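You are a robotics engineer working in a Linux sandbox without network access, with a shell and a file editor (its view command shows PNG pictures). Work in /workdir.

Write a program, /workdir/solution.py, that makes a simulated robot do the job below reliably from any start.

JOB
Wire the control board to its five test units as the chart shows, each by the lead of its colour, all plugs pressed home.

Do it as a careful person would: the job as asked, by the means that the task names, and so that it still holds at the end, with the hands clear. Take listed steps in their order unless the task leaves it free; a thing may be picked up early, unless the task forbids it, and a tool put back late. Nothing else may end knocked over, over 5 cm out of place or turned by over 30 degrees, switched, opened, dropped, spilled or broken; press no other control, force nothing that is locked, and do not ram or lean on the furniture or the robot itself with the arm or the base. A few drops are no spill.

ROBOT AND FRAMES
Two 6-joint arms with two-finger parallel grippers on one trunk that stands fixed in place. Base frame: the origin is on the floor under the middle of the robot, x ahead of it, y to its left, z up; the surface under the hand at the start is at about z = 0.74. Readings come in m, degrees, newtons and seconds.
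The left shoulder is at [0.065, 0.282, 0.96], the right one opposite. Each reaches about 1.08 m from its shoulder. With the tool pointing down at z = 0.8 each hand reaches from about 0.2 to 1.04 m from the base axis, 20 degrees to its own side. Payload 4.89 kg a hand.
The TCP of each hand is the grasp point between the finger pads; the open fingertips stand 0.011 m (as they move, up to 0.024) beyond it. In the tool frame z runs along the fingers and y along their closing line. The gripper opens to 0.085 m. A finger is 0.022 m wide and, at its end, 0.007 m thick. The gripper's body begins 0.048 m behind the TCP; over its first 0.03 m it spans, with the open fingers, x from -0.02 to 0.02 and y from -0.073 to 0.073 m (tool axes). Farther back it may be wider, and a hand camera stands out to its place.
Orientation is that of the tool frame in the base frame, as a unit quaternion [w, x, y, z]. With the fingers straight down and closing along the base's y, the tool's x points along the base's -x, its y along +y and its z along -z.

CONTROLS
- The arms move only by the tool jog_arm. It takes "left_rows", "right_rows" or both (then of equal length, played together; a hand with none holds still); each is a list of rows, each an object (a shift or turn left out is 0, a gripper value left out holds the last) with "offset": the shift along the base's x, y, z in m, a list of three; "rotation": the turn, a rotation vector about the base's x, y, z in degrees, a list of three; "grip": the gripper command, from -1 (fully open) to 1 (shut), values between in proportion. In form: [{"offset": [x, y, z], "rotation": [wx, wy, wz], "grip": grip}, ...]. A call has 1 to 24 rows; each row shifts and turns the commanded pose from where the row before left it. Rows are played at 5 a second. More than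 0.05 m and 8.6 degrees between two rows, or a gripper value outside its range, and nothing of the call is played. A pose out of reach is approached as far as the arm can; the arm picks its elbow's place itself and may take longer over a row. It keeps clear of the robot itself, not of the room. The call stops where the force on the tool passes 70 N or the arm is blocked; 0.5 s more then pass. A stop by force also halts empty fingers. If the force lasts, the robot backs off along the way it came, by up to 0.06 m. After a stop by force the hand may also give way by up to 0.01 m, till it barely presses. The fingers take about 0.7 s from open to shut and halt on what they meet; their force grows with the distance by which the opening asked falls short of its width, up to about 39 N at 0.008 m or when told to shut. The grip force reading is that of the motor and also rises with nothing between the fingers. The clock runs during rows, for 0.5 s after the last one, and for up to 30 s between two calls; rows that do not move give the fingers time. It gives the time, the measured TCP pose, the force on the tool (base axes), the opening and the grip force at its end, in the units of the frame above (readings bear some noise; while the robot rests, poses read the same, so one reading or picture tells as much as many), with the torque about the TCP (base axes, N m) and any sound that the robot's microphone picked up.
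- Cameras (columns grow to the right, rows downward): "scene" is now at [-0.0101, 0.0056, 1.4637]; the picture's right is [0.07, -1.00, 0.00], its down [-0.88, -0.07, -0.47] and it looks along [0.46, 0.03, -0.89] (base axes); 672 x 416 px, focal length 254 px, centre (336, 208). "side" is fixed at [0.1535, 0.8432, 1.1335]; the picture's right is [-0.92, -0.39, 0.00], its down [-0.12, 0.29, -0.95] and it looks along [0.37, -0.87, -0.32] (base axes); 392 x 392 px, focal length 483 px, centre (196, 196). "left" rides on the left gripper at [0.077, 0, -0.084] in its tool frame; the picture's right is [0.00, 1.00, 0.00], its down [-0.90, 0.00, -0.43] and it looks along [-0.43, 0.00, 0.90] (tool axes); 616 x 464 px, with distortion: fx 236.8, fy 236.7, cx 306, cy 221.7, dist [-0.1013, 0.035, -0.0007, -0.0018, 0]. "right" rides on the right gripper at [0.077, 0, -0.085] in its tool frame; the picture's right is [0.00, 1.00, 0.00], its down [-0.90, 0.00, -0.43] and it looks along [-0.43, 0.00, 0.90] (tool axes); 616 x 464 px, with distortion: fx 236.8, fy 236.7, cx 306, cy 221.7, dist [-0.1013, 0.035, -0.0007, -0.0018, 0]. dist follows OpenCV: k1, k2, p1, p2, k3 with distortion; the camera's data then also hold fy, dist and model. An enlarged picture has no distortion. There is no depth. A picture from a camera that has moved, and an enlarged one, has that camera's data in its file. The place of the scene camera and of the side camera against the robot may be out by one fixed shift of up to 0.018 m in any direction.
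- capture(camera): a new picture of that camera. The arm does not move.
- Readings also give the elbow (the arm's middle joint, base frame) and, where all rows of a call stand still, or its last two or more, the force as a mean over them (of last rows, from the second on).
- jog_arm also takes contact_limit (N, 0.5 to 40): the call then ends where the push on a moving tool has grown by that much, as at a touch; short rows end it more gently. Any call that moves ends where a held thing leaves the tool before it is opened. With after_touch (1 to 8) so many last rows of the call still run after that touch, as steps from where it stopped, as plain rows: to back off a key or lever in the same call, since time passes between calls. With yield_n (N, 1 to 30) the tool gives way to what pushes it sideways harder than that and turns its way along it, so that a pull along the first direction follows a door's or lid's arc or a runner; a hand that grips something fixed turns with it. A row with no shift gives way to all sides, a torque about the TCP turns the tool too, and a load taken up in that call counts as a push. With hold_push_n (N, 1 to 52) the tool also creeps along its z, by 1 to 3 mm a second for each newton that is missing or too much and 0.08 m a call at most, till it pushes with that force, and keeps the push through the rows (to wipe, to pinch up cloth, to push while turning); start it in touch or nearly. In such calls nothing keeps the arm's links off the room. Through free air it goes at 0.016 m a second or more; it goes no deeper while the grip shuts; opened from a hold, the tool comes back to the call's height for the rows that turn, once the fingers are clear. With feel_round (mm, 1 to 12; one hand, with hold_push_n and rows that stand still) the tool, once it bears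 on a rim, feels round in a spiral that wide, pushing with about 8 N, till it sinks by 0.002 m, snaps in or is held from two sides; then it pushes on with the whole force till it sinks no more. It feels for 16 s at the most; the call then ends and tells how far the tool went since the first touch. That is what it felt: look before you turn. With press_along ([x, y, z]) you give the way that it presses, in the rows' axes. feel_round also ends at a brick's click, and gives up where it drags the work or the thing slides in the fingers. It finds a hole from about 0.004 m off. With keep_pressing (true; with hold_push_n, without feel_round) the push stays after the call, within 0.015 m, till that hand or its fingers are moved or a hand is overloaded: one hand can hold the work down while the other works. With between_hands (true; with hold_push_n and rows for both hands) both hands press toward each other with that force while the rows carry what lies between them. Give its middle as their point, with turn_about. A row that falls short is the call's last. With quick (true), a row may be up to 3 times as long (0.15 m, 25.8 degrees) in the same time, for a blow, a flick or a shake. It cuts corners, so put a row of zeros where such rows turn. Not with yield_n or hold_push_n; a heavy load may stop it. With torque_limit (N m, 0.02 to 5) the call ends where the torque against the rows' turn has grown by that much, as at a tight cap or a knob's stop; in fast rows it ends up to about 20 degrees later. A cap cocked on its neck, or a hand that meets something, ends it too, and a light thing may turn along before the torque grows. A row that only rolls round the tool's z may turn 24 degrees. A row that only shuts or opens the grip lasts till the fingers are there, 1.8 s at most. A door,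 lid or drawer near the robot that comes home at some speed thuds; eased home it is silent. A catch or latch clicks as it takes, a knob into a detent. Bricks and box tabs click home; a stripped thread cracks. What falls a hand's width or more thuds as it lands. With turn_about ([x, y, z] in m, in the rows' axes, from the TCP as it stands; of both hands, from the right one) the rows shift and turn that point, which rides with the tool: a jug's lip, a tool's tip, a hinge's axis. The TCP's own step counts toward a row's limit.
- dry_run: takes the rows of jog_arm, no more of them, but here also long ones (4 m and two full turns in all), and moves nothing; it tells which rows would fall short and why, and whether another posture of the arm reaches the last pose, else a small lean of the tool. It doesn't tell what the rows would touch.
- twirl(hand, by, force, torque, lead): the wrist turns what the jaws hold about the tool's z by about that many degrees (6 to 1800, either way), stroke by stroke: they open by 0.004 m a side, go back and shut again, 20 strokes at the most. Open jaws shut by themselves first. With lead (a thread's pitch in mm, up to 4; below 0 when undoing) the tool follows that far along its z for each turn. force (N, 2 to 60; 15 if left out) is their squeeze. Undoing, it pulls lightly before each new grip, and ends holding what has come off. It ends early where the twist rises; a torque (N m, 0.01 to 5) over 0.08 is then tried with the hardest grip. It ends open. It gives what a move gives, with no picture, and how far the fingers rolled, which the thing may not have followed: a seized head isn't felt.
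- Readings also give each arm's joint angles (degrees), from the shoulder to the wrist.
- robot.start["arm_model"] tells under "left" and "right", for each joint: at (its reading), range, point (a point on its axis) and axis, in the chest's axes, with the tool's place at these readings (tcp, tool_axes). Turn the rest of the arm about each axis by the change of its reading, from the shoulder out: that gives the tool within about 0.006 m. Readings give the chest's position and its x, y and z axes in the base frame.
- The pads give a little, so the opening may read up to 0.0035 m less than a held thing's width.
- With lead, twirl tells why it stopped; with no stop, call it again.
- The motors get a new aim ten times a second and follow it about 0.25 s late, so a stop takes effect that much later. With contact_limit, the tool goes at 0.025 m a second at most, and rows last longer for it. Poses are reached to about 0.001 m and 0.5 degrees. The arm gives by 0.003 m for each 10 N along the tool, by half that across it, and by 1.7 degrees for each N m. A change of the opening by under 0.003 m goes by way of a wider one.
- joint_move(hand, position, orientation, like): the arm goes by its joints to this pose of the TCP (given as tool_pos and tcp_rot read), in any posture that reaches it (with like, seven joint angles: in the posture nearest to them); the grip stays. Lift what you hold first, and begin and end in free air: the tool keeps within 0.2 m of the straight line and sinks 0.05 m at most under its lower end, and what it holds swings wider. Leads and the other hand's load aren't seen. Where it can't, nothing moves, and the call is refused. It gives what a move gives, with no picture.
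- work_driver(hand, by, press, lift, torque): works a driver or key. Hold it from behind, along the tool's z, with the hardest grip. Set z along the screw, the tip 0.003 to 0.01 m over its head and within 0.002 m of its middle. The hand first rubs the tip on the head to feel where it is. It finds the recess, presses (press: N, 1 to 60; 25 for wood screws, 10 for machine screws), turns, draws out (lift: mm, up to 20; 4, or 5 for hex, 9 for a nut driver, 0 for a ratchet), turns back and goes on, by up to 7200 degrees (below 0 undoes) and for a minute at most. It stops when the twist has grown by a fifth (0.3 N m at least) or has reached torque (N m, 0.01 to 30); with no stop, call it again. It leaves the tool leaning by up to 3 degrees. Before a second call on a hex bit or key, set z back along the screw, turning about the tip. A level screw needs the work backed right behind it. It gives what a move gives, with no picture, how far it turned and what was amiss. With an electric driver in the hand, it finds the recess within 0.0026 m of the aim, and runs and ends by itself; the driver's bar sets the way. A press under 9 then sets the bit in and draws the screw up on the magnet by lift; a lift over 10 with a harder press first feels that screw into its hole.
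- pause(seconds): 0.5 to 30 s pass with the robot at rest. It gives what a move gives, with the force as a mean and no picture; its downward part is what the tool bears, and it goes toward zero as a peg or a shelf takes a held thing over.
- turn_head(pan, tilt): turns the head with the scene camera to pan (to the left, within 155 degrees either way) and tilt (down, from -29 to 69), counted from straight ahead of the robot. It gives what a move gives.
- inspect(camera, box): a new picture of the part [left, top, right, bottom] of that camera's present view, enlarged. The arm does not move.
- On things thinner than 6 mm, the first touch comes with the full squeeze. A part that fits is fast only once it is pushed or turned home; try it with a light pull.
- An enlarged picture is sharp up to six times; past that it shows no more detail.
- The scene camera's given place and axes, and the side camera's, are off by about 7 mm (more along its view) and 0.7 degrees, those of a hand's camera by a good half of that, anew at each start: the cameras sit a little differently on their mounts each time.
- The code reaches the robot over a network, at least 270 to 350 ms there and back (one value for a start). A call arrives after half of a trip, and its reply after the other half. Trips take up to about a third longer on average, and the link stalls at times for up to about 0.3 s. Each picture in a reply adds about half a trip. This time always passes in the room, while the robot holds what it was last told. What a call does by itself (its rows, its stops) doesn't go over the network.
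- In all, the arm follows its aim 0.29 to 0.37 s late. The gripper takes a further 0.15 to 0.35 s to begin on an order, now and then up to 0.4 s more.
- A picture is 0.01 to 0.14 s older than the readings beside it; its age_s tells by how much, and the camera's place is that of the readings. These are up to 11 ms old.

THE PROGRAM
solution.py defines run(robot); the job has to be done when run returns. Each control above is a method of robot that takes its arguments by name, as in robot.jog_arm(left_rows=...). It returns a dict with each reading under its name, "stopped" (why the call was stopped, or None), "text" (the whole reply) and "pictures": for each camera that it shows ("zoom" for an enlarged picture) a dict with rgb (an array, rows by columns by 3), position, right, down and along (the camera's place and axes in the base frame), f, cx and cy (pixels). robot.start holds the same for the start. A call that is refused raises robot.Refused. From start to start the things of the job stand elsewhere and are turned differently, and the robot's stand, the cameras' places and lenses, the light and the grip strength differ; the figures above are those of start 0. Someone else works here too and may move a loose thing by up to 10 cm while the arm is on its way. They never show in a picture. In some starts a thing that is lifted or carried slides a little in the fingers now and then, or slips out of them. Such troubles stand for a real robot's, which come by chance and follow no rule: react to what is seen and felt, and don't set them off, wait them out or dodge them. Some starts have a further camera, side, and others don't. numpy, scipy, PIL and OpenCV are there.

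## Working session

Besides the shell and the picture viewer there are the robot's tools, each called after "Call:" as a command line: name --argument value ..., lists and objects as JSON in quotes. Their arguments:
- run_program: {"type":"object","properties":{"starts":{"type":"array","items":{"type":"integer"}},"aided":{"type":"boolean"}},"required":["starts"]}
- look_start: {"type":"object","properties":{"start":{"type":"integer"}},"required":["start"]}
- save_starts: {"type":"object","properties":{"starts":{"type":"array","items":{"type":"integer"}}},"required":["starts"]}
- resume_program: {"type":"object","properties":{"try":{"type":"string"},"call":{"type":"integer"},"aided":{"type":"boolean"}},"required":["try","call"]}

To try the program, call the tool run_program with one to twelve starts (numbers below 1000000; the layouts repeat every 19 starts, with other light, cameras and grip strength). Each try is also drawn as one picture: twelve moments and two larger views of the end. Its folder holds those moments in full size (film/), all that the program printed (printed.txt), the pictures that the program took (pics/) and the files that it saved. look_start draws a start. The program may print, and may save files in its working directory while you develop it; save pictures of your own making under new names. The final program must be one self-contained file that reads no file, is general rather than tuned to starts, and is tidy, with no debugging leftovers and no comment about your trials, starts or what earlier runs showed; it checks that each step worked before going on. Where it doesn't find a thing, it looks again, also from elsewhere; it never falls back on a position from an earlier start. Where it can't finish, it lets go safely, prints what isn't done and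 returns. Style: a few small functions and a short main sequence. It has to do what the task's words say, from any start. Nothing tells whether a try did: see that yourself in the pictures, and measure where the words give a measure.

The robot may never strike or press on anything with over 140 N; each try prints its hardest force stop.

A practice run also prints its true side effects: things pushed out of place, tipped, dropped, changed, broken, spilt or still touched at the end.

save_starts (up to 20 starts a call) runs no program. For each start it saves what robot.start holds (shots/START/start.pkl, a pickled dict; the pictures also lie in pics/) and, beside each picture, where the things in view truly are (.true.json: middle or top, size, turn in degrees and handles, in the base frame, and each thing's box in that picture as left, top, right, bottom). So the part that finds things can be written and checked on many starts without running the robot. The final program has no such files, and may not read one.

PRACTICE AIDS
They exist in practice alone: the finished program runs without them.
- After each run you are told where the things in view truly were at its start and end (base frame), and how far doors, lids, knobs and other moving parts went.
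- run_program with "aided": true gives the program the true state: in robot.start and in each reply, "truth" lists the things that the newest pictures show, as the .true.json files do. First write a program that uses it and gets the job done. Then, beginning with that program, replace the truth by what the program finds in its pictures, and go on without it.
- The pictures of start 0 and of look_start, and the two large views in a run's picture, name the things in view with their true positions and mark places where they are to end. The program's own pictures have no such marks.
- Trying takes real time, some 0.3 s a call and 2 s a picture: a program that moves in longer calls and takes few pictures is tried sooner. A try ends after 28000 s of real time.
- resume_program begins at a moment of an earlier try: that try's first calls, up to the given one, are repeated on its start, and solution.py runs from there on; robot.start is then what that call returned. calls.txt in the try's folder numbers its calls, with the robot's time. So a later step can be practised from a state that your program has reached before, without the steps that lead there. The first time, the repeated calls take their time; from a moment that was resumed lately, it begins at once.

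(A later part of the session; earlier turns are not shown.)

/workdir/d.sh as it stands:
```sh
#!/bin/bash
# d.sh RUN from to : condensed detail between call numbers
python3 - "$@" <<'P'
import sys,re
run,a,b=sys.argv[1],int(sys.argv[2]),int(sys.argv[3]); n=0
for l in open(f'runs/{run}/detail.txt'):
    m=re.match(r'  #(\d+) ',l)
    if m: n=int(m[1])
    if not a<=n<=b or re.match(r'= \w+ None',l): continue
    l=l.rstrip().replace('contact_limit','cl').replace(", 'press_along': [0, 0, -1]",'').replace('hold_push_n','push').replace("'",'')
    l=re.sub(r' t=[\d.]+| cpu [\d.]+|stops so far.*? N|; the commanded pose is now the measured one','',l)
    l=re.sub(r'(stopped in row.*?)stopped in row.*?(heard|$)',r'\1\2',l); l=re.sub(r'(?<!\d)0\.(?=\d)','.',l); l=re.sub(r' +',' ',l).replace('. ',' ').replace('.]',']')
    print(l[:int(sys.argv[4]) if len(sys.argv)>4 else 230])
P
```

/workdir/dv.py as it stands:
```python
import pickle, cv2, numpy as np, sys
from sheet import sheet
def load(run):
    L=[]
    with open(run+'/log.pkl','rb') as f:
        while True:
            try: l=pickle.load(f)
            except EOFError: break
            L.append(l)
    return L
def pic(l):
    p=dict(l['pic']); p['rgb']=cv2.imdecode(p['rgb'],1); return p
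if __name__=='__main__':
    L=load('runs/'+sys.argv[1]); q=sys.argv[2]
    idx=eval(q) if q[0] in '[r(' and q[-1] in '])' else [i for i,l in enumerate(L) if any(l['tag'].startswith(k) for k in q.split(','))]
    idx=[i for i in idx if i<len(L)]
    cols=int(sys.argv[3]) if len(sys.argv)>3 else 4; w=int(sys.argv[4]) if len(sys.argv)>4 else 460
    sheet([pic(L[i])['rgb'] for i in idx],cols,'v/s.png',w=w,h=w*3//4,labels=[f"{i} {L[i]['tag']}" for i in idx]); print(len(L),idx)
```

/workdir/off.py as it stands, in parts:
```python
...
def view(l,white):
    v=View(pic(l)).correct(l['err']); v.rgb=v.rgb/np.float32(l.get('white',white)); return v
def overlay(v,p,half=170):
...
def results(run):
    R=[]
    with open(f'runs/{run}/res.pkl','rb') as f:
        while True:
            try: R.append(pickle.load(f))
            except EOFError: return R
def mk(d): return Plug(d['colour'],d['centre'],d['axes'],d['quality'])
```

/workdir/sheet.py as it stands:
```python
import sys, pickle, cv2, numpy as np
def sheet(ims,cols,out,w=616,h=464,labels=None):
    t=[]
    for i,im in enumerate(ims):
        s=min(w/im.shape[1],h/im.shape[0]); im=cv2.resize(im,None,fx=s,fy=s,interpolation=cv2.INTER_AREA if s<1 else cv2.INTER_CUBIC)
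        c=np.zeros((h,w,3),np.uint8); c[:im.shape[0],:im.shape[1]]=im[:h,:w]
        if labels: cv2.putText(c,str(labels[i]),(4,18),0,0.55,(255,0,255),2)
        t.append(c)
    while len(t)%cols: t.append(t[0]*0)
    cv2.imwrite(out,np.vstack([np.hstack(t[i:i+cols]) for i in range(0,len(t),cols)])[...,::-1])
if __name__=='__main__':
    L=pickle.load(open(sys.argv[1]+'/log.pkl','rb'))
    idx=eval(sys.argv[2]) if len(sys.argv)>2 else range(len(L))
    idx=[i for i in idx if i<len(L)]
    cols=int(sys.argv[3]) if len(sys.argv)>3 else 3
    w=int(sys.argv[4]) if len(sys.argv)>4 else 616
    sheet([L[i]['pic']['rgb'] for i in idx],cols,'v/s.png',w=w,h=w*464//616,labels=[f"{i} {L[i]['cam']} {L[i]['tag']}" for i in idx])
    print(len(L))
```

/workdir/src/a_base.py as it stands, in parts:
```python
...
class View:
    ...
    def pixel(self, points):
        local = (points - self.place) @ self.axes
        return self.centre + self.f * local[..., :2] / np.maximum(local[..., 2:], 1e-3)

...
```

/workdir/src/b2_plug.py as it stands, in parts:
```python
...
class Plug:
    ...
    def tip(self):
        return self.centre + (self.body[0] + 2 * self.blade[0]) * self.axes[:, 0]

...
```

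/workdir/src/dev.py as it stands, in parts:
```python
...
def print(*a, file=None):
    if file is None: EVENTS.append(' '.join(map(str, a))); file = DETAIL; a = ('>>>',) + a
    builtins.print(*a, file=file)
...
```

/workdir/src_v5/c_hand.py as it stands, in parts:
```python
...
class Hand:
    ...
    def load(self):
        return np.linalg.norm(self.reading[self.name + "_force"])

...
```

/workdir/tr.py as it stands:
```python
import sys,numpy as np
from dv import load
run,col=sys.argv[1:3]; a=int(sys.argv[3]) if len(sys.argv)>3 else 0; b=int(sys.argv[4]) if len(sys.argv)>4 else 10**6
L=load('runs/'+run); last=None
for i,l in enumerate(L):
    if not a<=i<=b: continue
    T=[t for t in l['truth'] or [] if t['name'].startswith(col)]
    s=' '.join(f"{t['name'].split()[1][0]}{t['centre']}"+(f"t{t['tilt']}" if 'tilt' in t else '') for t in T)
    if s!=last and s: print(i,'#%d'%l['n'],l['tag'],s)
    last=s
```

```bash
cd /workdir; python3 st.py 022 | sed 's/!plug cannot be sea/!SEAT/g; s/!plug did not go in/!NOGO/g' | cut -c1-230
```

```text
022_start38 row 0.45 
  re1L s37 @-0/37+ |re2L -207,-167 y-150 r-90 s37 @-90/38+ 
  br1L s37 @0/37+ |br2L -186,-170 y-147 r-90 s43 !SEAT |br2L -200,-111 y176 r-90 s43 !SEAT |br2L -202,-105 y174 r-90 s43 !SEAT UNPLUG @-0/35+ |br2L -190,-152 y-147 r0 s43 @0/44+ 
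  ye1L s37 @-0/38- @0/38- @0/37- !NOGO |ye1L -173,48 y116 r25 s43 @0/37- @0/37- @0/37- !NOGO |ye1R -160,-197 y-26 r0 s43 @0/44- @-0/44- @0/43- !NOGO |ye1L -194,43 y-177 r33 s49 @-0/45- @-0/42- @-0/41- !NOGO |ye1L -179,-134 y-75 r0
022_start39 row 0.45 
  re1L s37 @0/40+ |re2R -192,-189 y-143 r0 s37 @0/36+ 
  br1L s37 !SEAT |br1L -201,-193 y-126 r0 s37 @-1/46+ |br2L -185,-148 y-162 r66 s43 !SEAT |br2L -180,-88 y179 r62 s43 !SEAT UNPLUG @0/32+ |br2L -181,-117 y176 r51 s55 !SEAT |br2L -184,-85 y176 r61 s43 !SEAT |br2L -174,-107 y178 r6
  ye1L s37 @0/37- @-0/37- @0/37- !NOGO |ye1L -213,-160 y-112 r-24 s31 @0/26- @0/27+ |ye2R -181,-139 y-112 r-90 s31 @90/40+ 
  wh1L s37 @-0/38+ |wh2R -178,-186 y-150 r-90 s43 @90/43+ 
  bl1L s37 @0/38+ |bl2R -195,-171 y-145 r-90 s49 @90/54+ |br2L -222,-100 y179 r30 s55 !SEAT |br2L -188,-104 y-152 r24 s55 !SEAT |br2L -204,-102 y-155 r19 s55 !SEAT UNPLUG @0/36+ |br2L -170,-117 y-174 r62 s55 !SEAT |br2L -185,-93 y
022_start42 row 0.50 
  re1L s43 @-0/44+ |re2L -192,-179 y-144 r0 s37 @0/37+ 
  br1L s37 @0/38+ |br2L -184,-190 y-145 r-90 s43 !SEAT |br2L -196,-103 y167 r89 s43 !SEAT |br2L -207,-105 y-180 r-88 s43 !SEAT UNPLUG @0/38+ |br2L -197,-140 y-144 r58 s55 !SEAT |br2L -206,-86 y176 r-90 s43 !SEAT |br2L -187,-99 y17
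  ye1L s37 @0/40- @0/40- @0/39- !NOGO |ye1L -188,-189 y-112 r0 s37 @0/36- @1/36- @-0/36- !NOGO |ye1L -95,-112 y-108 r34 s31 !plug has moved |ye1L -198,18 y-154 r73 s43 @-90/42- @90/41+ UNPLUG @-0/39- @0/42- @0/45- !NOGO |ye1L -184
022_start43 row 0.45 
  re1L s31 @-0/33+ |re2L -120,-154 y-157 r-1 s31 @-0/31+ 
  br1L s43 @0/43+ |br2L -193,-190 y-137 r0 s43 @0/42+ 
  ye1L s37 !fingers missed the |ye1L -112,256 y76 r0 s37 @0/38+ |ye2R -195,-184 y-135 r90 s43 @89/44+ 
  wh1L s49 @0/49+ |wh2R -192,-180 y-152 r-87 s37 @90/39+ 
  bl1L s43 @0/49- @0/50+ |bl2L -125,-175 y-114 r0 s49 @0/51+
022_start46 row 0.50 
  re1L s37 @0/41+ |re2L -189,-181 y-145 r2 s37 !plug is not square |re2R -168,-112 y-116 r1 s43 @0/53+ 
  br1L s43 @-0/43+ |br2L -197,-191 y-145 r0 s43 @-0/43+ 
  ye1L s37 @-0/39+ |ye2R -176,-184 y-150 r-90 s43 @90/44+ 
  wh1L s37 @-0/37+ |wh2R -184,-187 y-150 r0 s43 @-0/44+ 
  bl1L s37 @0/37+ |bl2R -192,-173 y-138 r22 s37 @0/35+
022_start48 row 0.50 
  re1L s37 @-0/38+ |re2L -215,-169 y-129 r-90 s37 @-90/35+ 
  br1L s43 @-0/45+ |br2L -177,-192 y-149 r-90 s43 !SEAT |br2L -201,-102 y163 r-58 s55 !SEAT |br2L -198,-107 y167 r-37 s43 @-0/48+ 
  ye1L s37 @0/41+ |ye2R -177,-181 y-152 r-90 s43 @90/45+ 
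  wh1L s37 @-0/43+ |wh2R -184,-176 y-154 r0 s43 @0/44+ 
  bl1L s37 @0/41+ |bl2R -198,-174 y-135 r-90 s37 @90/39+
022_start49 row 0.50 
  re1L s37 @0/37+ |re2L -209,-173 y-130 r-90 s37 @-90/35+ 
  br1L s37 @0/38+ |br2L -175,-194 y-148 r-90 s43 !SEAT |br2L -210,-105 y172 r-90 s43 !SEAT |br2L -192,-84 y163 r-66 s37 @0/37- @-0/26+ 
  ye1L s37 @-0/37- @0/38- @-0/39- !NOGO |ye1L -194,32 y146 r2 s37 @-0/40- @-0/39- @-0/39- !NOGO |ye1L -180,-136 y-113 r0 s43 @-0/44- @1/46- @-0/44- !NOGO |ye1L -193,21 y179 r71 s49 @90/50- @90/51- @90/52- !NOGO |ye1L -143,-116 y-1
  wh1L s37 @0/36+ |wh2R -180,-183 y-152 r-87 s37 !fingers missed the |wh2R -184,-201 y-156 r71 s43 @90/44- @90/44+ 
  bl1L s37 @-1/38+ |bl2R -161,-166 y-142 r0 s55 @-0/57+ !seated plug is out
022_start50 row 0.45 
  br1L s37 @-0/37+ |br2L -196,-190 y-118 r20 s37 @-0/36+ 
  ye1L s37 @0/38+ |ye2R -199,-187 y-142 r34 s37 @-0/35+ 
  wh1L s37 @0/39+ |wh2R -212,-141 y-148 r2 s37 @-0/42+ 
  bl1L s37 @-0/37+ |bl2R -179,-168 y-149 r-90 s49 @90/50+ 
  re1L s37 @0/38+ |re2L -178,-190 y-149 r-90 s49 @-90/49+
022_start51 row 0.45 
  re1L s37 @-0/37+ |re2R -167,-222 y-135 r0 s43 @-0/45+ 
  br1L s37 @0/38+ UNPLUG @0/34+ |br2L -49,-8 y127 r22 s43 !SEAT |br2L -193,-84 y-166 r55 s31 !plug has moved UNPLUG @0/38+ UNPLUG @0/38+ UNPLUG @0/36+ UNPLUG @0/36+ UNPLUG @0/36+ UNPLUG @-0/35+ 
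  ye1L s31 @0/32+ |ye2R -200,-178 y-140 r67 s37 !SEAT |ye2R -197,-105 y-168 r-73 s43 @90/45+ 
  wh1L s43 @-0/48+ |wh2R -170,-198 y-146 r-90 s43 @90/42+ 
  bl1L s37 @0/38+ |bl2R -142,-126 y-124 r-26 s37 @-0/40+ |br2L -63,-22 y162 r9 s43 @0/46+
022_start52 row 0.45 
  re1L s37 @0/39+ |re2L -220,-157 y-133 r-90 s37 @-90/35+ 
  br1L s43 @-0/45+ |br2L -190,-192 y-145 r-90 s43 !SEAT |br2L -187,-78 y164 r-9 s37 @0/37+ 
  ye1L s37 @-0/41+ |ye2R -213,-177 y-117 r17 s37 @0/36- @0/47+ 
  wh1L s37 @0/37+ |wh2R -179,-188 y-150 r90 s43 @90/42+ 
  bl1L s37 @-0/39+ |bl2R -206,-151 y-150 r-90 s43 @90/43+
022_start53 row 0.45 
  re1L s37 @0/38+ |re2L -199,-175 y-140 r-90 s37 @-90/39+ 
  br1L s43 @1/44+ |br2L -202,-190 y-144 r-90 s43 !SEAT |br2L -190,-78 y165 r0 s49 @-0/46+ 
  ye1L s43 @0/44- @0/44- @-0/44- !NOGO |ye1L -221,-153 y-169 r0 s43 @0/44- @-0/45- @0/44- !NOGO |ye1L -149,-146 y-117 r35 s43 @0/42- @-0/42- @0/41- !NOGO |ye1L -104,-21 y-125 r49 s55 @-1/56- @-0/47- @-0/49- !NOGO |ye1L -150,7 y30 
  wh1L s37 @0/38+ |wh2R -175,-189 y-150 r-90 s43 @90/43+ 
  bl1L s37 @0/38+ |bl2R -194,-183 y-147 r87 s37 @90/37+
022_start55 row 0.45 
  re1L s37 @-0/41+ |re2R -191,-186 y-143 r0 s37 @0/40+ 
  br1L s37 @-0/38+ |br2L -189,-200 y-153 r0 s43 @0/45+ 
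  ye1L s37 @1/39- @-0/41+ |ye2R -179,-174 y-148 r-90 s43 @90/44+ 
  wh1L s37 @0/40+ |wh2R -201,-178 y-154 r-90 s43 @90/43+ 
  bl1L s49 @0/51+ |bl2R -115,-139 y-87 r0 s37 !SEAT |bl2L -199,-119 y-138 r0 s43 @-0/45+
```

```bash
cd /workdir; for r in 38 49 53; do n=$(grep -n "^draw_clear left  yellow" runs/022_start$r/detail.txt | head -1 | cut -d: -f1); c=$(sed -n "$((n+1))p" runs/022_start$r/detail.txt | sed 's/ *#\([0-9]*\).*/\1/'); echo "== $r from $c"; ./d.sh 022_start$r $((c+4)) $((c+34)) 250 | grep -v "fit_held\|^measure_held\|^press_home\|^sweep" | head -32; done
```

```text
== 38 from 304
 #309 L 17 [.3187, .0523, .883] [ 0 -15 0] F [-.2, -.1, -.3] gap .0132
 #310 pic 67 measure_held yellow
= measure_held yellow[-.0043 0 .0246][ -0 -52 0] q.93 
 #312 L 9 [.4103, .0505, .8317] [-0 38 0] F [.4, -.3, .0] gap .0132
 #313 L 2 {cl: 7} [.4316, .0529, .8184] [ 0 37 -0] F [-.8, .3, 1.0] gap .0128
 #314 L 2 {cl: 7} [.4313, .0519, .8178] [ 0 37 -0] F [-.8, .7, -.4] gap .0128
 #315 L 2 {cl: 7} [.4312, .0528, .8168] [-0 38 0] F [-.9, -1.2, .1] gap .0128
 #316 L 5 {push: 16, feel_round: 6} [.4289, .052, .8051] [-0 43 0] F [.2, -.8, 1.0] gap .0128 stopped in row 5 (left hand): it sank and bears again, or is held from two sides the left tool went since the first touch: [-.0028, -.0005, -.0065] 
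= press_home False 
 #317 L 4 [.4109, .052, .865] [ 0 37 -0] F [.7, -.5, .9] gap .0128
 #318 L 8 [.3207, .0524, .8843] [ 0 -15 0] F [.2, -.7, .4] gap .0128
 #319 pic 68 measure_held yellow
= measure_held yellow[-.004 0 .0245][ -0 -52 0] q.96 
 #321 L 9 [.4086, .0497, .8331] [-0 38 0] F [-.1, .2, .4] gap .0128
 #322 L 2 {cl: 3} [.4116, .0519, .8134] [ 0 38 -0] F [-.1, -.4, 1.1] gap .0128 stopped in row 2 (left hand): the force on the tool changed by as much as was asked; the commanded pose now lies on the rows line, as far along as the tool got 
 #323 L 3 {cl: 9} [.4331, .0525, .8149] [-0 38 0] F [-.8, -.6, -.4] gap .0128
 #324 L 2 {cl: 7} [.4287, .0518, .8158] [-0 38 -0] F [.1, .5, 1.0] gap .0128
 #325 L 2 {cl: 7} [.4286, .0516, .8168] [ 0 38 -0] F [-.3, -.1, -.6] gap .0128
 #326 L 5 {push: 16, feel_round: 6} [.4288, .0514, .8054] [-1 41 1] F [-.5, .3, 1.5] gap .0128 stopped in row 5 (left hand): it sank and bears again, or is held from two sides the left tool went since the first touch: [.0004, .0003, -.0075] 
= press_home False 
 #327 L 4 [.4072, .0518, .8657] [ 0 38 -0] F [-.7, .8, .1] gap .0128
 #328 L 8 [.3211, .0517, .8828] [ -0 -15 0] F [.3, .0, .2] gap .0128
 #329 pic 69 measure_held yellow
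= measure_held yellow[-.0044 0 .0241][ -0 -53 0] q.94 
 #331 L 9 [.4148, .0509, .8333] [-0 37 -0] F [.1, .4, .2] gap .0128
 #332 L 2 {cl: 3} [.4166, .0524, .8138] [ 0 37 -0] F [-.2, -1.2, 1.0] gap .0128 stopped in row 2 (left hand): the force on the tool changed by as much as was asked; the commanded pose now lies on the rows line, as far along as the tool got 
 #333 L 3 {cl: 9} [.4309, .0524, .8134] [ 0 37 -0] F [-1.1, -.3, .5] gap .0128 stopped in row 3 (left hand): the force on the tool changed by as much as was asked; the commanded pose now lies on the rows line, as far along as the tool got 
 #334 L 2 {cl: 7} [.4312, .0525, .8136] [ 0 37 -0] F [-1.0, -.1, 1.2] gap .0128 stopped in row 2 (left hand): the force on the tool changed by as much as was asked; the commanded pose now lies on the rows line, as far along as the tool got 
 #335 L 5 {push: 16, feel_round: 6} [.4275, .0516, .805] [ 1 43 0] F [.7, -.4, .5] gap .0128 stopped in row 5 (left hand): it sank and bears again, or is held from two sides the left tool went since the first touch: [-.0037, -.0006, -.0063] 
= press_home False 
 #336 L 4 [.4161, .052, .865] [-0 37 0] F [-.9, -.2, -.2] gap .0128
>>> yellow lead: the plug did not go in
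== 49 from 250
 #255 L 17 [.3698, .0514, .8835] [ -0 -15 0] F [.0, .1, -.6] gap .013
 #256 pic 62 measure_held yellow
= measure_held yellow[-.0037 0 .0254][ -0 -53 0] q.85 
 #258 L 9 [.4616, .051, .833] [-0 37 0] F [-.4, .1, .4] gap .0128
 #259 L 2 {cl: 7} [.4807, .0516, .8175] [-0 37 0] F [-1.1, 1.0, .0] gap .0128
 #260 L 2 {cl: 7} [.4826, .0519, .8178] [ 1 37 -0] F [-.7, .4, .8] gap .0128
 #261 L 2 {cl: 7} [.4812, .0521, .8181] [-0 37 0] F [-.4, -.2, -.7] gap .0128
 #262 L 5 {push: 16, feel_round: 6} [.4812, .0519, .8069] [ 0 40 -0] F [-.7, .3, .0] gap .0128 stopped in row 5 (left hand): it sank and bears again, or is held from two sides the left tool went since the first touch: [-.0005, .0007, -.0071] 
= press_home False 
 #263 L 4 [.4622, .0507, .8658] [ 0 37 -0] F [.1, .9, -.7] gap .0128
 #264 L 8 [.3697, .0529, .8839] [ -0 -15 0] F [.7, .2, -.1] gap .0128
 #265 pic 63 measure_held yellow
= measure_held yellow[-.0036 0 .0256][ -0 -52 0] q.87 
 #267 L 9 [.4584, .0512, .8335] [-0 38 0] F [.0, -.1, .0] gap .0128
 #268 L 2 {cl: 3} [.4608, .0522, .814] [-0 38 -0] F [-.4, .3, .4] gap .0128 stopped in row 2 (left hand): the force on the tool changed by as much as was asked; the commanded pose now lies on the rows line, as far along as the tool got 
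 #269 L 3 {cl: 9} [.4824, .0521, .8152] [-0 38 0] F [-.4, .1, 1.0] gap .0128
 #270 L 2 {cl: 7} [.4785, .0516, .8172] [ 0 38 0] F [.9, .3, -.1] gap .0128
 #271 L 5 {push: 16, feel_round: 6} [.4808, .0523, .8063] [ 1 41 -0] F [.0, -.1, 1.7] gap .0128 stopped in row 5 (left hand): it sank and bears again, or is held from two sides the left tool went since the first touch: [.0023, .0008, -.0073] 
= press_home False 
 #272 L 4 [.4583, .0521, .8659] [-0 38 0] F [-.3, .4, .5] gap .0128
 #273 L 8 [.3703, .0508, .8834] [ 0 -15 0] F [.0, .1, .6] gap .0128
 #274 pic 64 measure_held yellow
= measure_held yellow[-.004 0 .0255][ -0 -51 0] q.90 
 #276 L 9 [.4646, .0511, .8325] [-0 38 -0] F [1.0, .2, -.7] gap .0128
 #277 L 2 {cl: 3} [.4662, .0521, .8139] [ 0 38 0] F [.6, -.4, .6] gap .0128 stopped in row 2 (left hand): the force on the tool changed by as much as was asked; the commanded pose now lies on the rows line, as far along as the tool got 
 #278 L 3 {cl: 9} [.4878, .0516, .8148] [ 0 38 0] F [-.7, .4, -.3] gap .0128
 #279 L 2 {cl: 7} [.4839, .0515, .8172] [-0 39 -0] F [-.2, -.1, .7] gap .0128
 #280 L 5 {push: 16, feel_round: 6} [.48, .0516, .8064] [ 0 41 0] F [-1.4, -1.0, 1.7] gap .0128 stopped in row 5 (left hand): it sank and bears again, or is held from two sides the left tool went since the first touch: [-.0036, -.0001, -.007] 
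= press_home False 
 #281 L 4 [.4641, .0516, .8653] [ 0 38 -0] F [-1.2, .4, -.5] gap .0128
>>> yellow lead: the plug did not go in
lay_down left yellow[-.0044 0 .0247][ -0 -53 0] q1.05
== 53 from 239
 #244 L 17 [.3209, .0536, .8843] [ 0 -15 0] F [.3, .3, -.1] gap .0132
 #245 pic 56 measure_held yellow
= measure_held yellow[-.0017 0 .0253][ -0 -46 0] q.94 
 #247 L 10 [.4116, .0526, .832] [-0 44 0] F [-.2, .3, .4] gap .0132
 #248 L 2 {cl: 7} [.431, .0513, .8163] [ 0 44 -0] F [.5, -.2, .8] gap .0132
 #249 L 5 {push: 16, feel_round: 6} [.4264, .0522, .8024] [ 1 53 -1] F [2.3, 1.0, .8] gap .0127 stopped in row 5 (left hand): it sank and bears again, or is held from two sides the left tool went since the first touch: [-.0048, .0004, -.0083] 
= press_home False 
 #250 L 5 [.4104, .0523, .8657] [-0 44 0] F [.0, .0, .2] gap .0127
 #251 L 9 [.3214, .0517, .8826] [ 0 -15 0] F [-.2, 1.0, -.5] gap .0127
 #252 pic 57 measure_held yellow
= measure_held yellow[-.002 0 .0254][ -0 -46 0] q.96 
 #254 L 10 [.406, .0533, .8331] [-0 44 -0] F [.8, -.7, -.6] gap .0127
 #255 L 2 {cl: 3} [.4092, .0523, .8132] [-0 44 -0] F [-.1, -.3, .1] gap .0127 stopped in row 2 (left hand): the force on the tool changed by as much as was asked; the commanded pose now lies on the rows line, as far along as the tool got 
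 #256 L 3 {cl: 9} [.4321, .0526, .814] [-0 44 -0] F [-.5, -.2, .4] gap .0127
 #257 L 2 {cl: 7} [.4281, .0515, .816] [ 0 44 0] F [-.9, -.1, -.5] gap .0127
 #258 L 5 {push: 16, feel_round: 6} [.4298, .0517, .8056] [ 0 47 0] F [.4, 1.4, .6] gap .0127 stopped in row 5 (left hand): it sank and bears again, or is held from two sides the left tool went since the first touch: [.0018, .0003, -.0072] 
= press_home False 
 #259 L 4 [.4075, .0508, .8642] [ 0 44 -0] F [.3, .1, -.9] gap .0127
 #260 L 9 [.3201, .0546, .8837] [ 0 -15 0] F [-.9, -.1, -.5] gap .0127
 #261 pic 58 measure_held yellow
= measure_held yellow[-.0017 0 .0256][ -0 -46 0] q.98 
 #263 L 10 [.4144, .0519, .8324] [-0 44 0] F [1.1, .3, -.2] gap .0127
 #264 L 2 {cl: 3} [.4154, .0518, .8134] [-0 44 0] F [1.2, -.7, -.1] gap .0127 stopped in row 2 (left hand): the force on the tool changed by as much as was asked; the commanded pose now lies on the rows line, as far along as the tool got 
 #265 L 3 {cl: 9} [.4381, .052, .8154] [-0 44 0] F [-1.1, .1, 1.0] gap .0127
 #266 L 2 {cl: 7} [.4342, .0523, .8165] [-0 44 0] F [.0, -.1, -.9] gap .0127
 #267 L 5 {push: 16, feel_round: 6} [.4287, .0522, .8046] [ 1 49 -1] F [.0, -.5, 1.2] gap .0127 stopped in row 5 (left hand): it sank and bears again, or is held from two sides the left tool went since the first touch: [-.0052, -.0001, -.0082] 
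= press_home False 
 #268 L 4 [.4143, .0509, .8643] [-0 43 0] F [.3, .3, .0] gap .0127
>>> yellow lead: the plug did not go in
lay_down left yellow[-.0023 0 .0253][ -0 -47 0] q1.07
 #269 L 15 [.281, .0623, .8148] [-30 -47 -0] F [.8, .0, -.1] gap .0127
 #270 L 3 {cl: 5} [.2814, .0597, .77] [-30 -47 0] F [.5, .5, 1.4] gap .0127 stopped in row 3 (left hand): the force on the tool changed by as much as was asked; the commanded pose now lies on the rows line, as far along as the tool got 
```

```bash
cd /workdir; cat > t34.py <<'E'
exec(open('off.py').read())
import glob
ims=[];labs=[]
for run in sys.argv[1:]:
    L=load('runs/'+run); W=pickle.load(open(f'runs/{run}/wiring.pkl','rb'))[0]
    i=next(i for i,l in enumerate(L) if l['tag']=='measure_plug yellow')
    l=L[i-1]; v=view(l,1); p=v.pixel(W['yellow'][0])
    im=cv2.getRectSubPix(np.clip(v.rgb*170,0,255).astype(np.uint8),(240,180),(float(p[0]),float(p[1])))
    ims.append(cv2.resize(im,(460,345),interpolation=cv2.INTER_CUBIC)); labs.append(run)
sheet(ims,4,'v/s.png',w=460,h=345,labels=labs)
E
python3 t34.py 022_start38 022_start39 022_start49 022_start53 022_start42 022_start43 022_start46 022_start48 022_start52 020_start21 020_start22 020_start25; grep -h "feel_round" runs/022_start46/detail.txt | sed 's/.*first touch: //' | cut -c1-80
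```

```text
[0.0009, -0.0001, -0.0058] heard: snap stopped in row 5 (left hand): it sank and
[-0.002, 0.0002, -0.0071] heard: snap stopped in row 5 (right hand): it sank and
[-0.0017, -0.0001, -0.0068] heard: snap stopped in row 5 (left hand): it sank an
[-0.0013, -0.0006, -0.0069] heard: snap stopped in row 5 (left hand): it sank an
[-0.0015, -0.0002, -0.0074] heard: snap stopped in row 5 (left hand): it sank an
[-0.0002, -0.0002, -0.0079] heard: snap stopped in row 5 (right hand): it sank a
[0.0013, -0.0005, -0.0062] heard: snap stopped in row 5 (left hand): it sank and
[-0.001, 0.0, -0.0063] heard: snap stopped in row 5 (right hand): it sank and be
[-0.0013, -0.0001, -0.0066] heard: snap stopped in row 5 (left hand): it sank an
[-0.0007, -0.0002, -0.0066] heard: snap stopped in row 5 (right hand): it sank a
```

View /workdir/v/s.png

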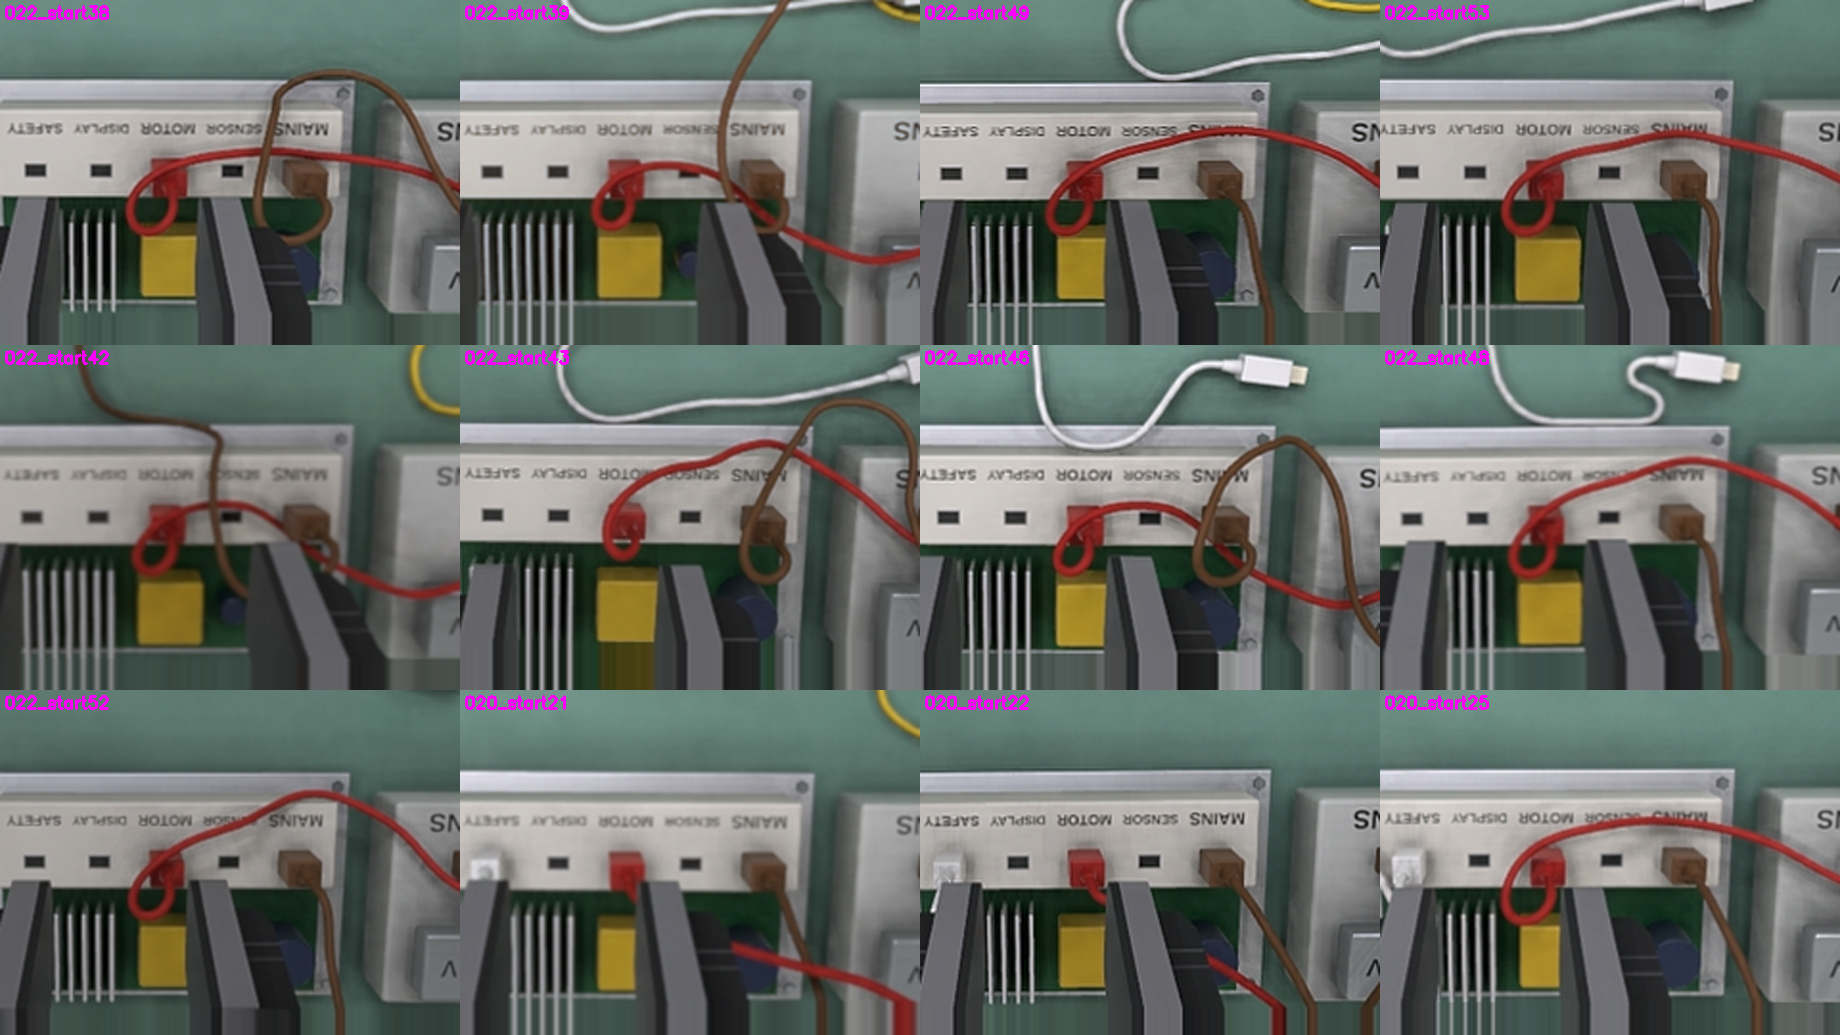

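```bash
cd /workdir; python3 ev.py 022_start43 440 700 | cut -c1-900; python3 - <<'E'
from dv import load
L=load('runs/022_start51')
print([(i,l['tag']) for i,l in enumerate(L) if l['tag'].startswith(('overview','measure_held'))][:24])
E
grep -n "^draw_clear" -A2 runs/022_start51/detail.txt | cut -c1-220 | head -16
```

```text
0.3 2.8/3.0/-0.8 6.8/-0.5 -0.3  ((yellow, unit), (white, port))  PRESS_AGAIN TAKE_SEATED PRESS_AGAIN TAKE_SEATED 0.4 -0.2 -0.1 -0.0 -0.4 -0.5 -0.2 -0.3 -0.2 1.0/4.1/0.9  ((blue, port))  PRESS_AGAIN TAKE_SEATED 1.2/1.2/0.5 4.1/-0.6/-0.7 -0.4 -0.7 -0.3 -0.4 -0.3 -0.6 2.5 1.0/3.8/0.4  ((red, port), (white, port))  PRESS_AGAIN TAKE_SEATED PRESS_AGAIN TAKE_SEATED 0.8/1.1/-0.2 2.3/1.4/-0.5 -0.4 -0.1 -0.4 -0.3 -0.4 -0.3 -0.6 1.2/1.3/1.3  ((yellow, port))  >>yellow port
[(20, 'overview '), (21, 'overview '), (22, 'overview '), (23, 'overview '), (27, 'measure_held red'), (28, 'overview '), (29, 'overview '), (33, 'measure_held red'), (34, 'overview '), (35, 'overview '), (39, 'measure_held brown'), (40, 'overview '), (41, 'overview '), (44, 'measure_held brown'), (45, 'overview '), (46, 'overview '), (50, 'overview '), (51, 'overview '), (55, 'measure_held brown'), (56, 'overview '), (57, 'overview '), (62, 'overview '), (63, 'overview '), (64, 'overview ')]
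91:draw_clear left  red 0 
92-  #67 t=130.3 L 12 {'contact_limit': 6} [0.28, -0.1411, 1.15] [-125.  -15.    0.] F [0.6, -0.4, 0.2] gap 0.0158 
93-  #68 t=131.8 L 2  [0.2803, -0.1096, 1.1489] [-125.  -15.   -0.] F [-0.3, 0.1, -0.6] gap 0.0158 
--
204:draw_clear left  brown 0 
205-  #142 t=287.9 L 24 {'contact_limit': 6} [0.2798, 0.1288, 1.1503] [-125.  -15.   -0.] F [0.4, -0.6, 0.2] gap 0.0159 
206-  #143 t=289.1 L 1 {'contact_limit': 6} [0.2799, 0.1288, 1.1503] [-125.  -15.   -0.] F [-0.6, 0.2, -0.1] gap 0.0159 
--
265:draw_clear left  brown 1 
266-  #174 t=366.2 L 14 {'contact_limit': 6} [0.2782, 0.0839, 1.1479] [-90. -15.   0.] F [0.0, 0.2, -0.1] gap 0.016 
267-  #175 t=368.1 L 4  [0.2806, -0.0119, 1.1496] [-89. -15.   0.] F [0.0, 0.3, 0.2] gap 0.016 
--
365:draw_clear left  brown 1 
366-  #233 t=501.0 L 17 {'contact_limit': 6} [0.2805, 0.084, 1.1478] [-113.  -15.    0.] F [0.0, 0.0, -0.2] gap 0.0161 
367-  #234 t=503.0 L 5  [0.2777, -0.0527, 1.1498] [-113.  -15.   -0.] F [0.9, 0.5, -0.9] gap 0.0161 
--
```

```bash
cd /workdir; python3 dv.py 022_start51 '[20,28,29,34,35,36,39,40,41,45,46,56]' 4 460; python3 tr.py 022_start51 brown 20 60 | cut -c1-200 | head -14
```

```text
202 [20, 28, 29, 34, 35, 36, 39, 40, 41, 45, 46, 56]
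20 #48 overview  l[0.336, -0.205, 0.744] p[0.331, -0.095, 0.746]t90 p[0.377, -0.106, 0.746]t90
27 #73 measure_held red l[0.295, -0.196, 0.746] p[0.331, -0.095, 0.746]t90 p[0.363, -0.115, 0.746]t90
28 #86 overview  l[0.312, -0.203, 0.748] p[0.331, -0.095, 0.746]t90 p[0.364, -0.114, 0.746]t90
33 #109 measure_held red l[0.325, 0.168, 0.817] p[0.364, 0.12, 0.754]t56 p[0.311, 0.061, 0.753]t65
34 #124 overview  l[0.406, 0.212, 0.777] p[0.393, 0.144, 0.755]t56 p[0.321, 0.113, 0.75]t80
39 #149 measure_held brown l[0.427, 0.059, 0.831] p[0.405, 0.091, 0.755]t63 p[0.318, 0.084, 0.858]t53
40 #161 overview  l[0.479, 0.04, 0.813] p[0.407, 0.095, 0.757]t51 p[0.45, 0.084, 0.788]t1
44 #180 measure_held brown l[0.427, 0.058, 0.835] p[0.401, 0.07, 0.755]t60 p[0.313, 0.083, 0.859]t50
45 #192 overview  l[0.483, 0.037, 0.814] p[0.401, 0.076, 0.757]t48 p[0.451, 0.084, 0.788]t2
50 #214 overview  l[0.415, 0.034, 0.809] p[0.258, 0.0, 0.753]t76 p[0.45, 0.084, 0.788]t1
55 #239 measure_held brown l[0.418, 0.061, 0.831] p[0.4, 0.072, 0.751]t72 p[0.313, 0.085, 0.858]t54
56 #252 overview  l[0.475, 0.043, 0.821] p[0.399, 0.086, 0.755]t51 p[0.45, 0.084, 0.788]t1
```

View /workdir/v/s.png

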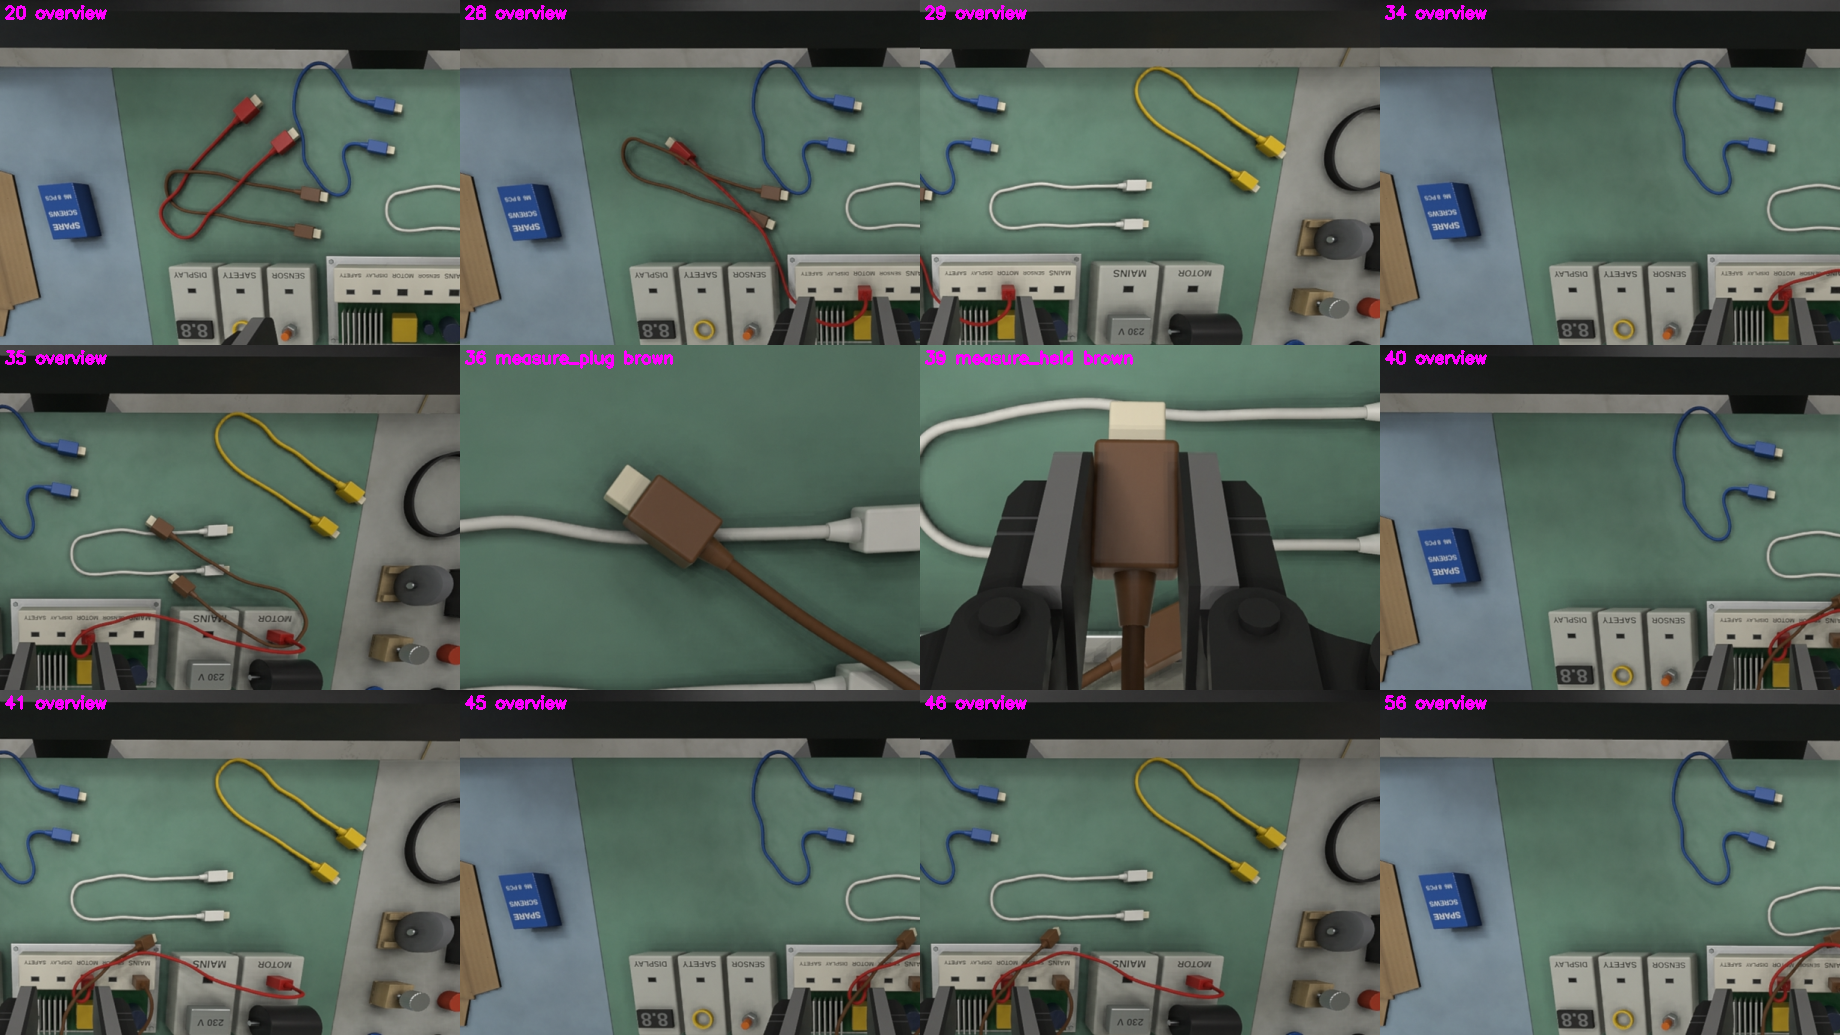

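```bash
cd /workdir; python3 - <<'E'
from dv import load
import numpy as np
for run,keys in (('022_start43',('blue','yellow','red','white')),):
    L=load('runs/'+run); last={}
    for i,l in enumerate(L):
        for t in l['truth'] or []:
            if t['name'].endswith('plug') and t['centre'][2]>0.785 and t['centre'][2]<0.795 and abs(t['centre'][0]-0.45)<0.005:
                k=(t['name'],round(t['centre'][1]/0.01)); v=(t['centre'][2],t['tilt'],t['centre'][0])
                if last.get(k)!=v: print(i,l['n'],l['tag'],k,v)
                last[k]=v
print([i for i,l in enumerate(L) if l['tag'].startswith('standing')][:60])
E
python3 ev.py 022_start43 330 470 | cut -c1-700
```

```text
28 88 overview  ('red plug', 2) (0.788, 2, 0.451)
33 107 measure_held red ('red plug', 2) (0.788, 2, 0.45)
34 118 overview  ('red plug', 25) (0.788, 1, 0.45)
34 118 overview  ('red plug', 2) (0.788, 1, 0.45)
40 153 overview  ('brown plug', 8) (0.788, 1, 0.45)
40 153 overview  ('red plug', 25) (0.788, 3, 0.45)
40 153 overview  ('red plug', 2) (0.789, 5, 0.449)
45 173 measure_held brown ('brown plug', 8) (0.788, 0, 0.45)
45 173 measure_held brown ('red plug', 25) (0.788, 2, 0.45)
46 185 overview  ('brown plug', 17) (0.788, 1, 0.45)
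46 185 overview  ('red plug', 25) (0.788, 3, 0.45)
46 185 overview  ('red plug', 2) (0.789, 4, 0.449)
57 239 overview  ('brown plug', 8) (0.788, 2, 0.45)
57 239 overview  ('yellow plug', 5) (0.788, 2, 0.449)
63 270 overview  ('yellow plug', -12) (0.788, 0, 0.45)
69 305 overview  ('white plug', -4) (0.788, 0, 0.45)
75 336 overview  ('white plug', -18) (0.788, 2, 0.45)
81 372 measure_held blue ('red plug', 2) (0.789, 4, 0.451)
81 372 measure_held blue ('yellow plug', 5) (0.788, 2, 0.45)
82 389 overview  ('red plug', 2) (0.789, 5, 0.451)
82 389 overview  ('white plug', -18) (0.788, 1, 0.45)
82 389 overview  ('blue plug', -1) (0.788, 1, 0.45)
88 422 standing_out  ('blue plug', -24) (0.788, 0, 0.45)
88 422 standing_out  ('blue plug', -1) (0.788, 2, 0.45)
102 486 standing_out  ('yellow plug', -12) (0.788, 1, 0.45)
102 486 standing_out  ('white plug', -4) (0.788, 1, 0.45)
102 486 standing_out  ('blue plug', -1) (0.789, 7, 0.451)
116 540 standing_out  ('blue plug', -1) (0.789, 6, 0.451)
134 618 standing_out  ('red plug', 2) (0.788, 5, 0.452)
134 618 standing_out  ('yellow plug', 5) (0.788, 0, 0.45)
134 618 standing_out  ('white plug', -4) (0.788, 0, 0.45)
134 618 standing_out  ('blue plug', -1) (0.79, 2, 0.45)
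[88, 89, 90, 91, 92, 93, 94, 95, 96, 97, 98, 99, 100, 101, 102, 103, 104, 105, 106, 107, 108, 109, 110, 111, 112, 113, 114, 115, 116, 117, 118, 119, 120, 121, 122, 123, 124, 125, 126, 127, 128, 129, 130, 131, 132, 133, 134, 135, 136, 137, 138, 139, 140, 141, 142, 143, 144, 145, 146, 147]
in:True 
#337 | p78 blue[.308 -.029 .748][48 -1 0] q1.15 e2 s:0,0,43,.005 | ag79 q1.08 h80 q1.05[-.7 .5 -.2]t2 alt.63 in:False h81 q1.11[-.9 .2 .3]t1 alt.63 SWEEP_MOUTH in:True 
#390 | p85 blue[.325 -.186 .747 ][-114 -2 3] q1.18 e1 s:None s:0,0,49,.004 | ag86 q1.09 h87 q.96[.3 .2 -.2]t2 alt.61 in:True 0.1 -0.5 -0.2 0.1 -0.6 -0.6 0.3 2.8/3.0/-0.8 6.8/-0.5 -0.3  ((yellow, unit), (white, port))  PRESS_AGAIN TAKE_SEATED
```

```bash
cd /workdir; cat > t35.py <<'E'
exec(open('off.py').read())
import glob,collections
rows=collections.defaultdict(list)
for run in sorted(sum([glob.glob(f'runs/{p}*') for p in sys.argv[1:]],[])):
    try: R=results(run[5:]); L=load(run)
    except Exception: continue
    hs=[]
    for name,i,a in R:
        if name=='fit_seated_plug':
            home,p=mk(a[0]),mk(a[1]); T=[t for t in L[i-1]['truth'] or [] if t['name']==home.colour+' plug' and np.linalg.norm(t['centre']-home.centre)<0.02]
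            if p.quality>0.1: hs.append(round(1e3*(p.tip[2]-home.tip[2]),1))
            z=T[0]['centre'][2] if T else None; tilt=T[0]['tilt'] if T else None
        if name=='standing_out':
            rows[z].append((min(hs,default=9),hs,run[5:],i,tilt)); hs=[]
for z,r in rows.items():
    m=np.array([x[0] for x in r]); print(z,len(r),np.percentile(m,[0,10,50,90,97]))
    for x in r:
        if (x[0]>0.6 or (z or 1)>0.7895): print('    ',x[1:])
E
python3 t35.py 019 020 022 | cut -c1-120 | head -70
```

```text
0.788 347 [-2.  -1.3 -0.5  0.2  0.9]
     ([np.float64(1.5)], '020_start27', 343, 1)
     ([np.float64(0.7)], '020_start28', 120, 0)
     ([np.float64(2.4), np.float64(2.2)], '020_start28', 133, 0)
     ([np.float64(2.6), np.float64(1.8), np.float64(3.1)], '020_start28', 141, 1)
     ([np.float64(3.1), np.float64(2.5), np.float64(2.6)], '020_start29', 221, 0)
     ([np.float64(2.5)], '022_start43', 131, 1)
     ([np.float64(6.1), np.float64(0.9)], '022_start46', 91, 0)
     ([np.float64(6.6), np.float64(1.2), np.float64(3.3)], '022_start46', 107, 1)
     ([np.float64(7.5), np.float64(2.8), np.float64(0.9)], '022_start48', 96, 1)
     ([np.float64(0.7)], '022_start48', 115, 0)
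     ([np.float64(4.0), np.float64(3.0), np.float64(2.9)], '022_start49', 140, 0)
     ([np.float64(3.4), np.float64(1.3), np.float64(0.9)], '022_start49', 174, 2)
     ([np.float64(4.7)], '022_start51', 177, 1)
     ([np.float64(0.7)], '022_start51', 185, 3)
     ([np.float64(5.2), np.float64(2.4), np.float64(2.4)], '022_start51', 199, 1)
     ([np.float64(1.9), np.float64(1.4), np.float64(1.0)], '022_start53', 158, 0)
     ([np.float64(0.7)], '022_start53', 163, 0)
0.789 40 [-1.2 -0.5  0.3  0.9  1. ]
     ([np.float64(0.7)], '020_start28', 119, 4)
     ([np.float64(1.3), np.float64(1.0), np.float64(1.2)], '020_start28', 126, 3)
     ([np.float64(1.3), np.float64(0.9), np.float64(1.0)], '020_start32', 123, 6)
     ([np.float64(0.8), np.float64(0.8), np.float64(1.0)], '020_start36', 109, 6)
     ([np.float64(1.0), np.float64(4.1), np.float64(0.9)], '022_start43', 116, 7)
     ([np.float64(0.7)], '022_start49', 147, 6)
     ([np.float64(1.0), np.float64(0.9), np.float64(1.6)], '022_start49', 155, 6)
     ([np.float64(1.7), np.float64(1.1)], '022_start51', 168, 5)
0.791 1 [1.9 1.9 1.9 1.9 1.9]
     ([np.float64(1.9), np.float64(2.4), np.float64(2.2)], '020_start27', 206, 4)
0.79 2 [0.1 0.2 0.7 1.1 1.2]
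     ([np.float64(0.9), np.float64(0.1), np.float64(0.5)], '022_start39', 168, 8)
     ([np.float64(1.2), np.float64(1.3), np.float64(1.3)], '022_start43', 150, 2)
None 1 [9. 9. 9. 9. 9.]
     ([], '022_start39', 171, None)
```

```bash
cd /workdir; cat > t36.py <<'E'
exec(open('off.py').read())
ims=[];labs=[]
for run,end,n in [('020_start28',141,3),('020_start29',221,3),('022_start43',131,3),('022_start46',107,3),('022_start49',140,3),('022_start51',199,3),('022_start48',96,3),('022_start53',158,3)]:
    R=results(run); L=load('runs/'+run)
    for name,i,a in R:
        if name=='fit_seated_plug' and end-n<i<=end:
            home,p=mk(a[0]),mk(a[1]); v=view(L[i-1],1)
            ims.append(overlay(v,p,130)); labs.append(f'{run[4:]} {i} {1e3*(p.tip[2]-home.tip[2]):.1f} q{p.quality:.2f}')
sheet(ims,6,'v/s.png',w=300,h=300,labels=labs)
E
python3 t36.py
```

```text
(no output)
```

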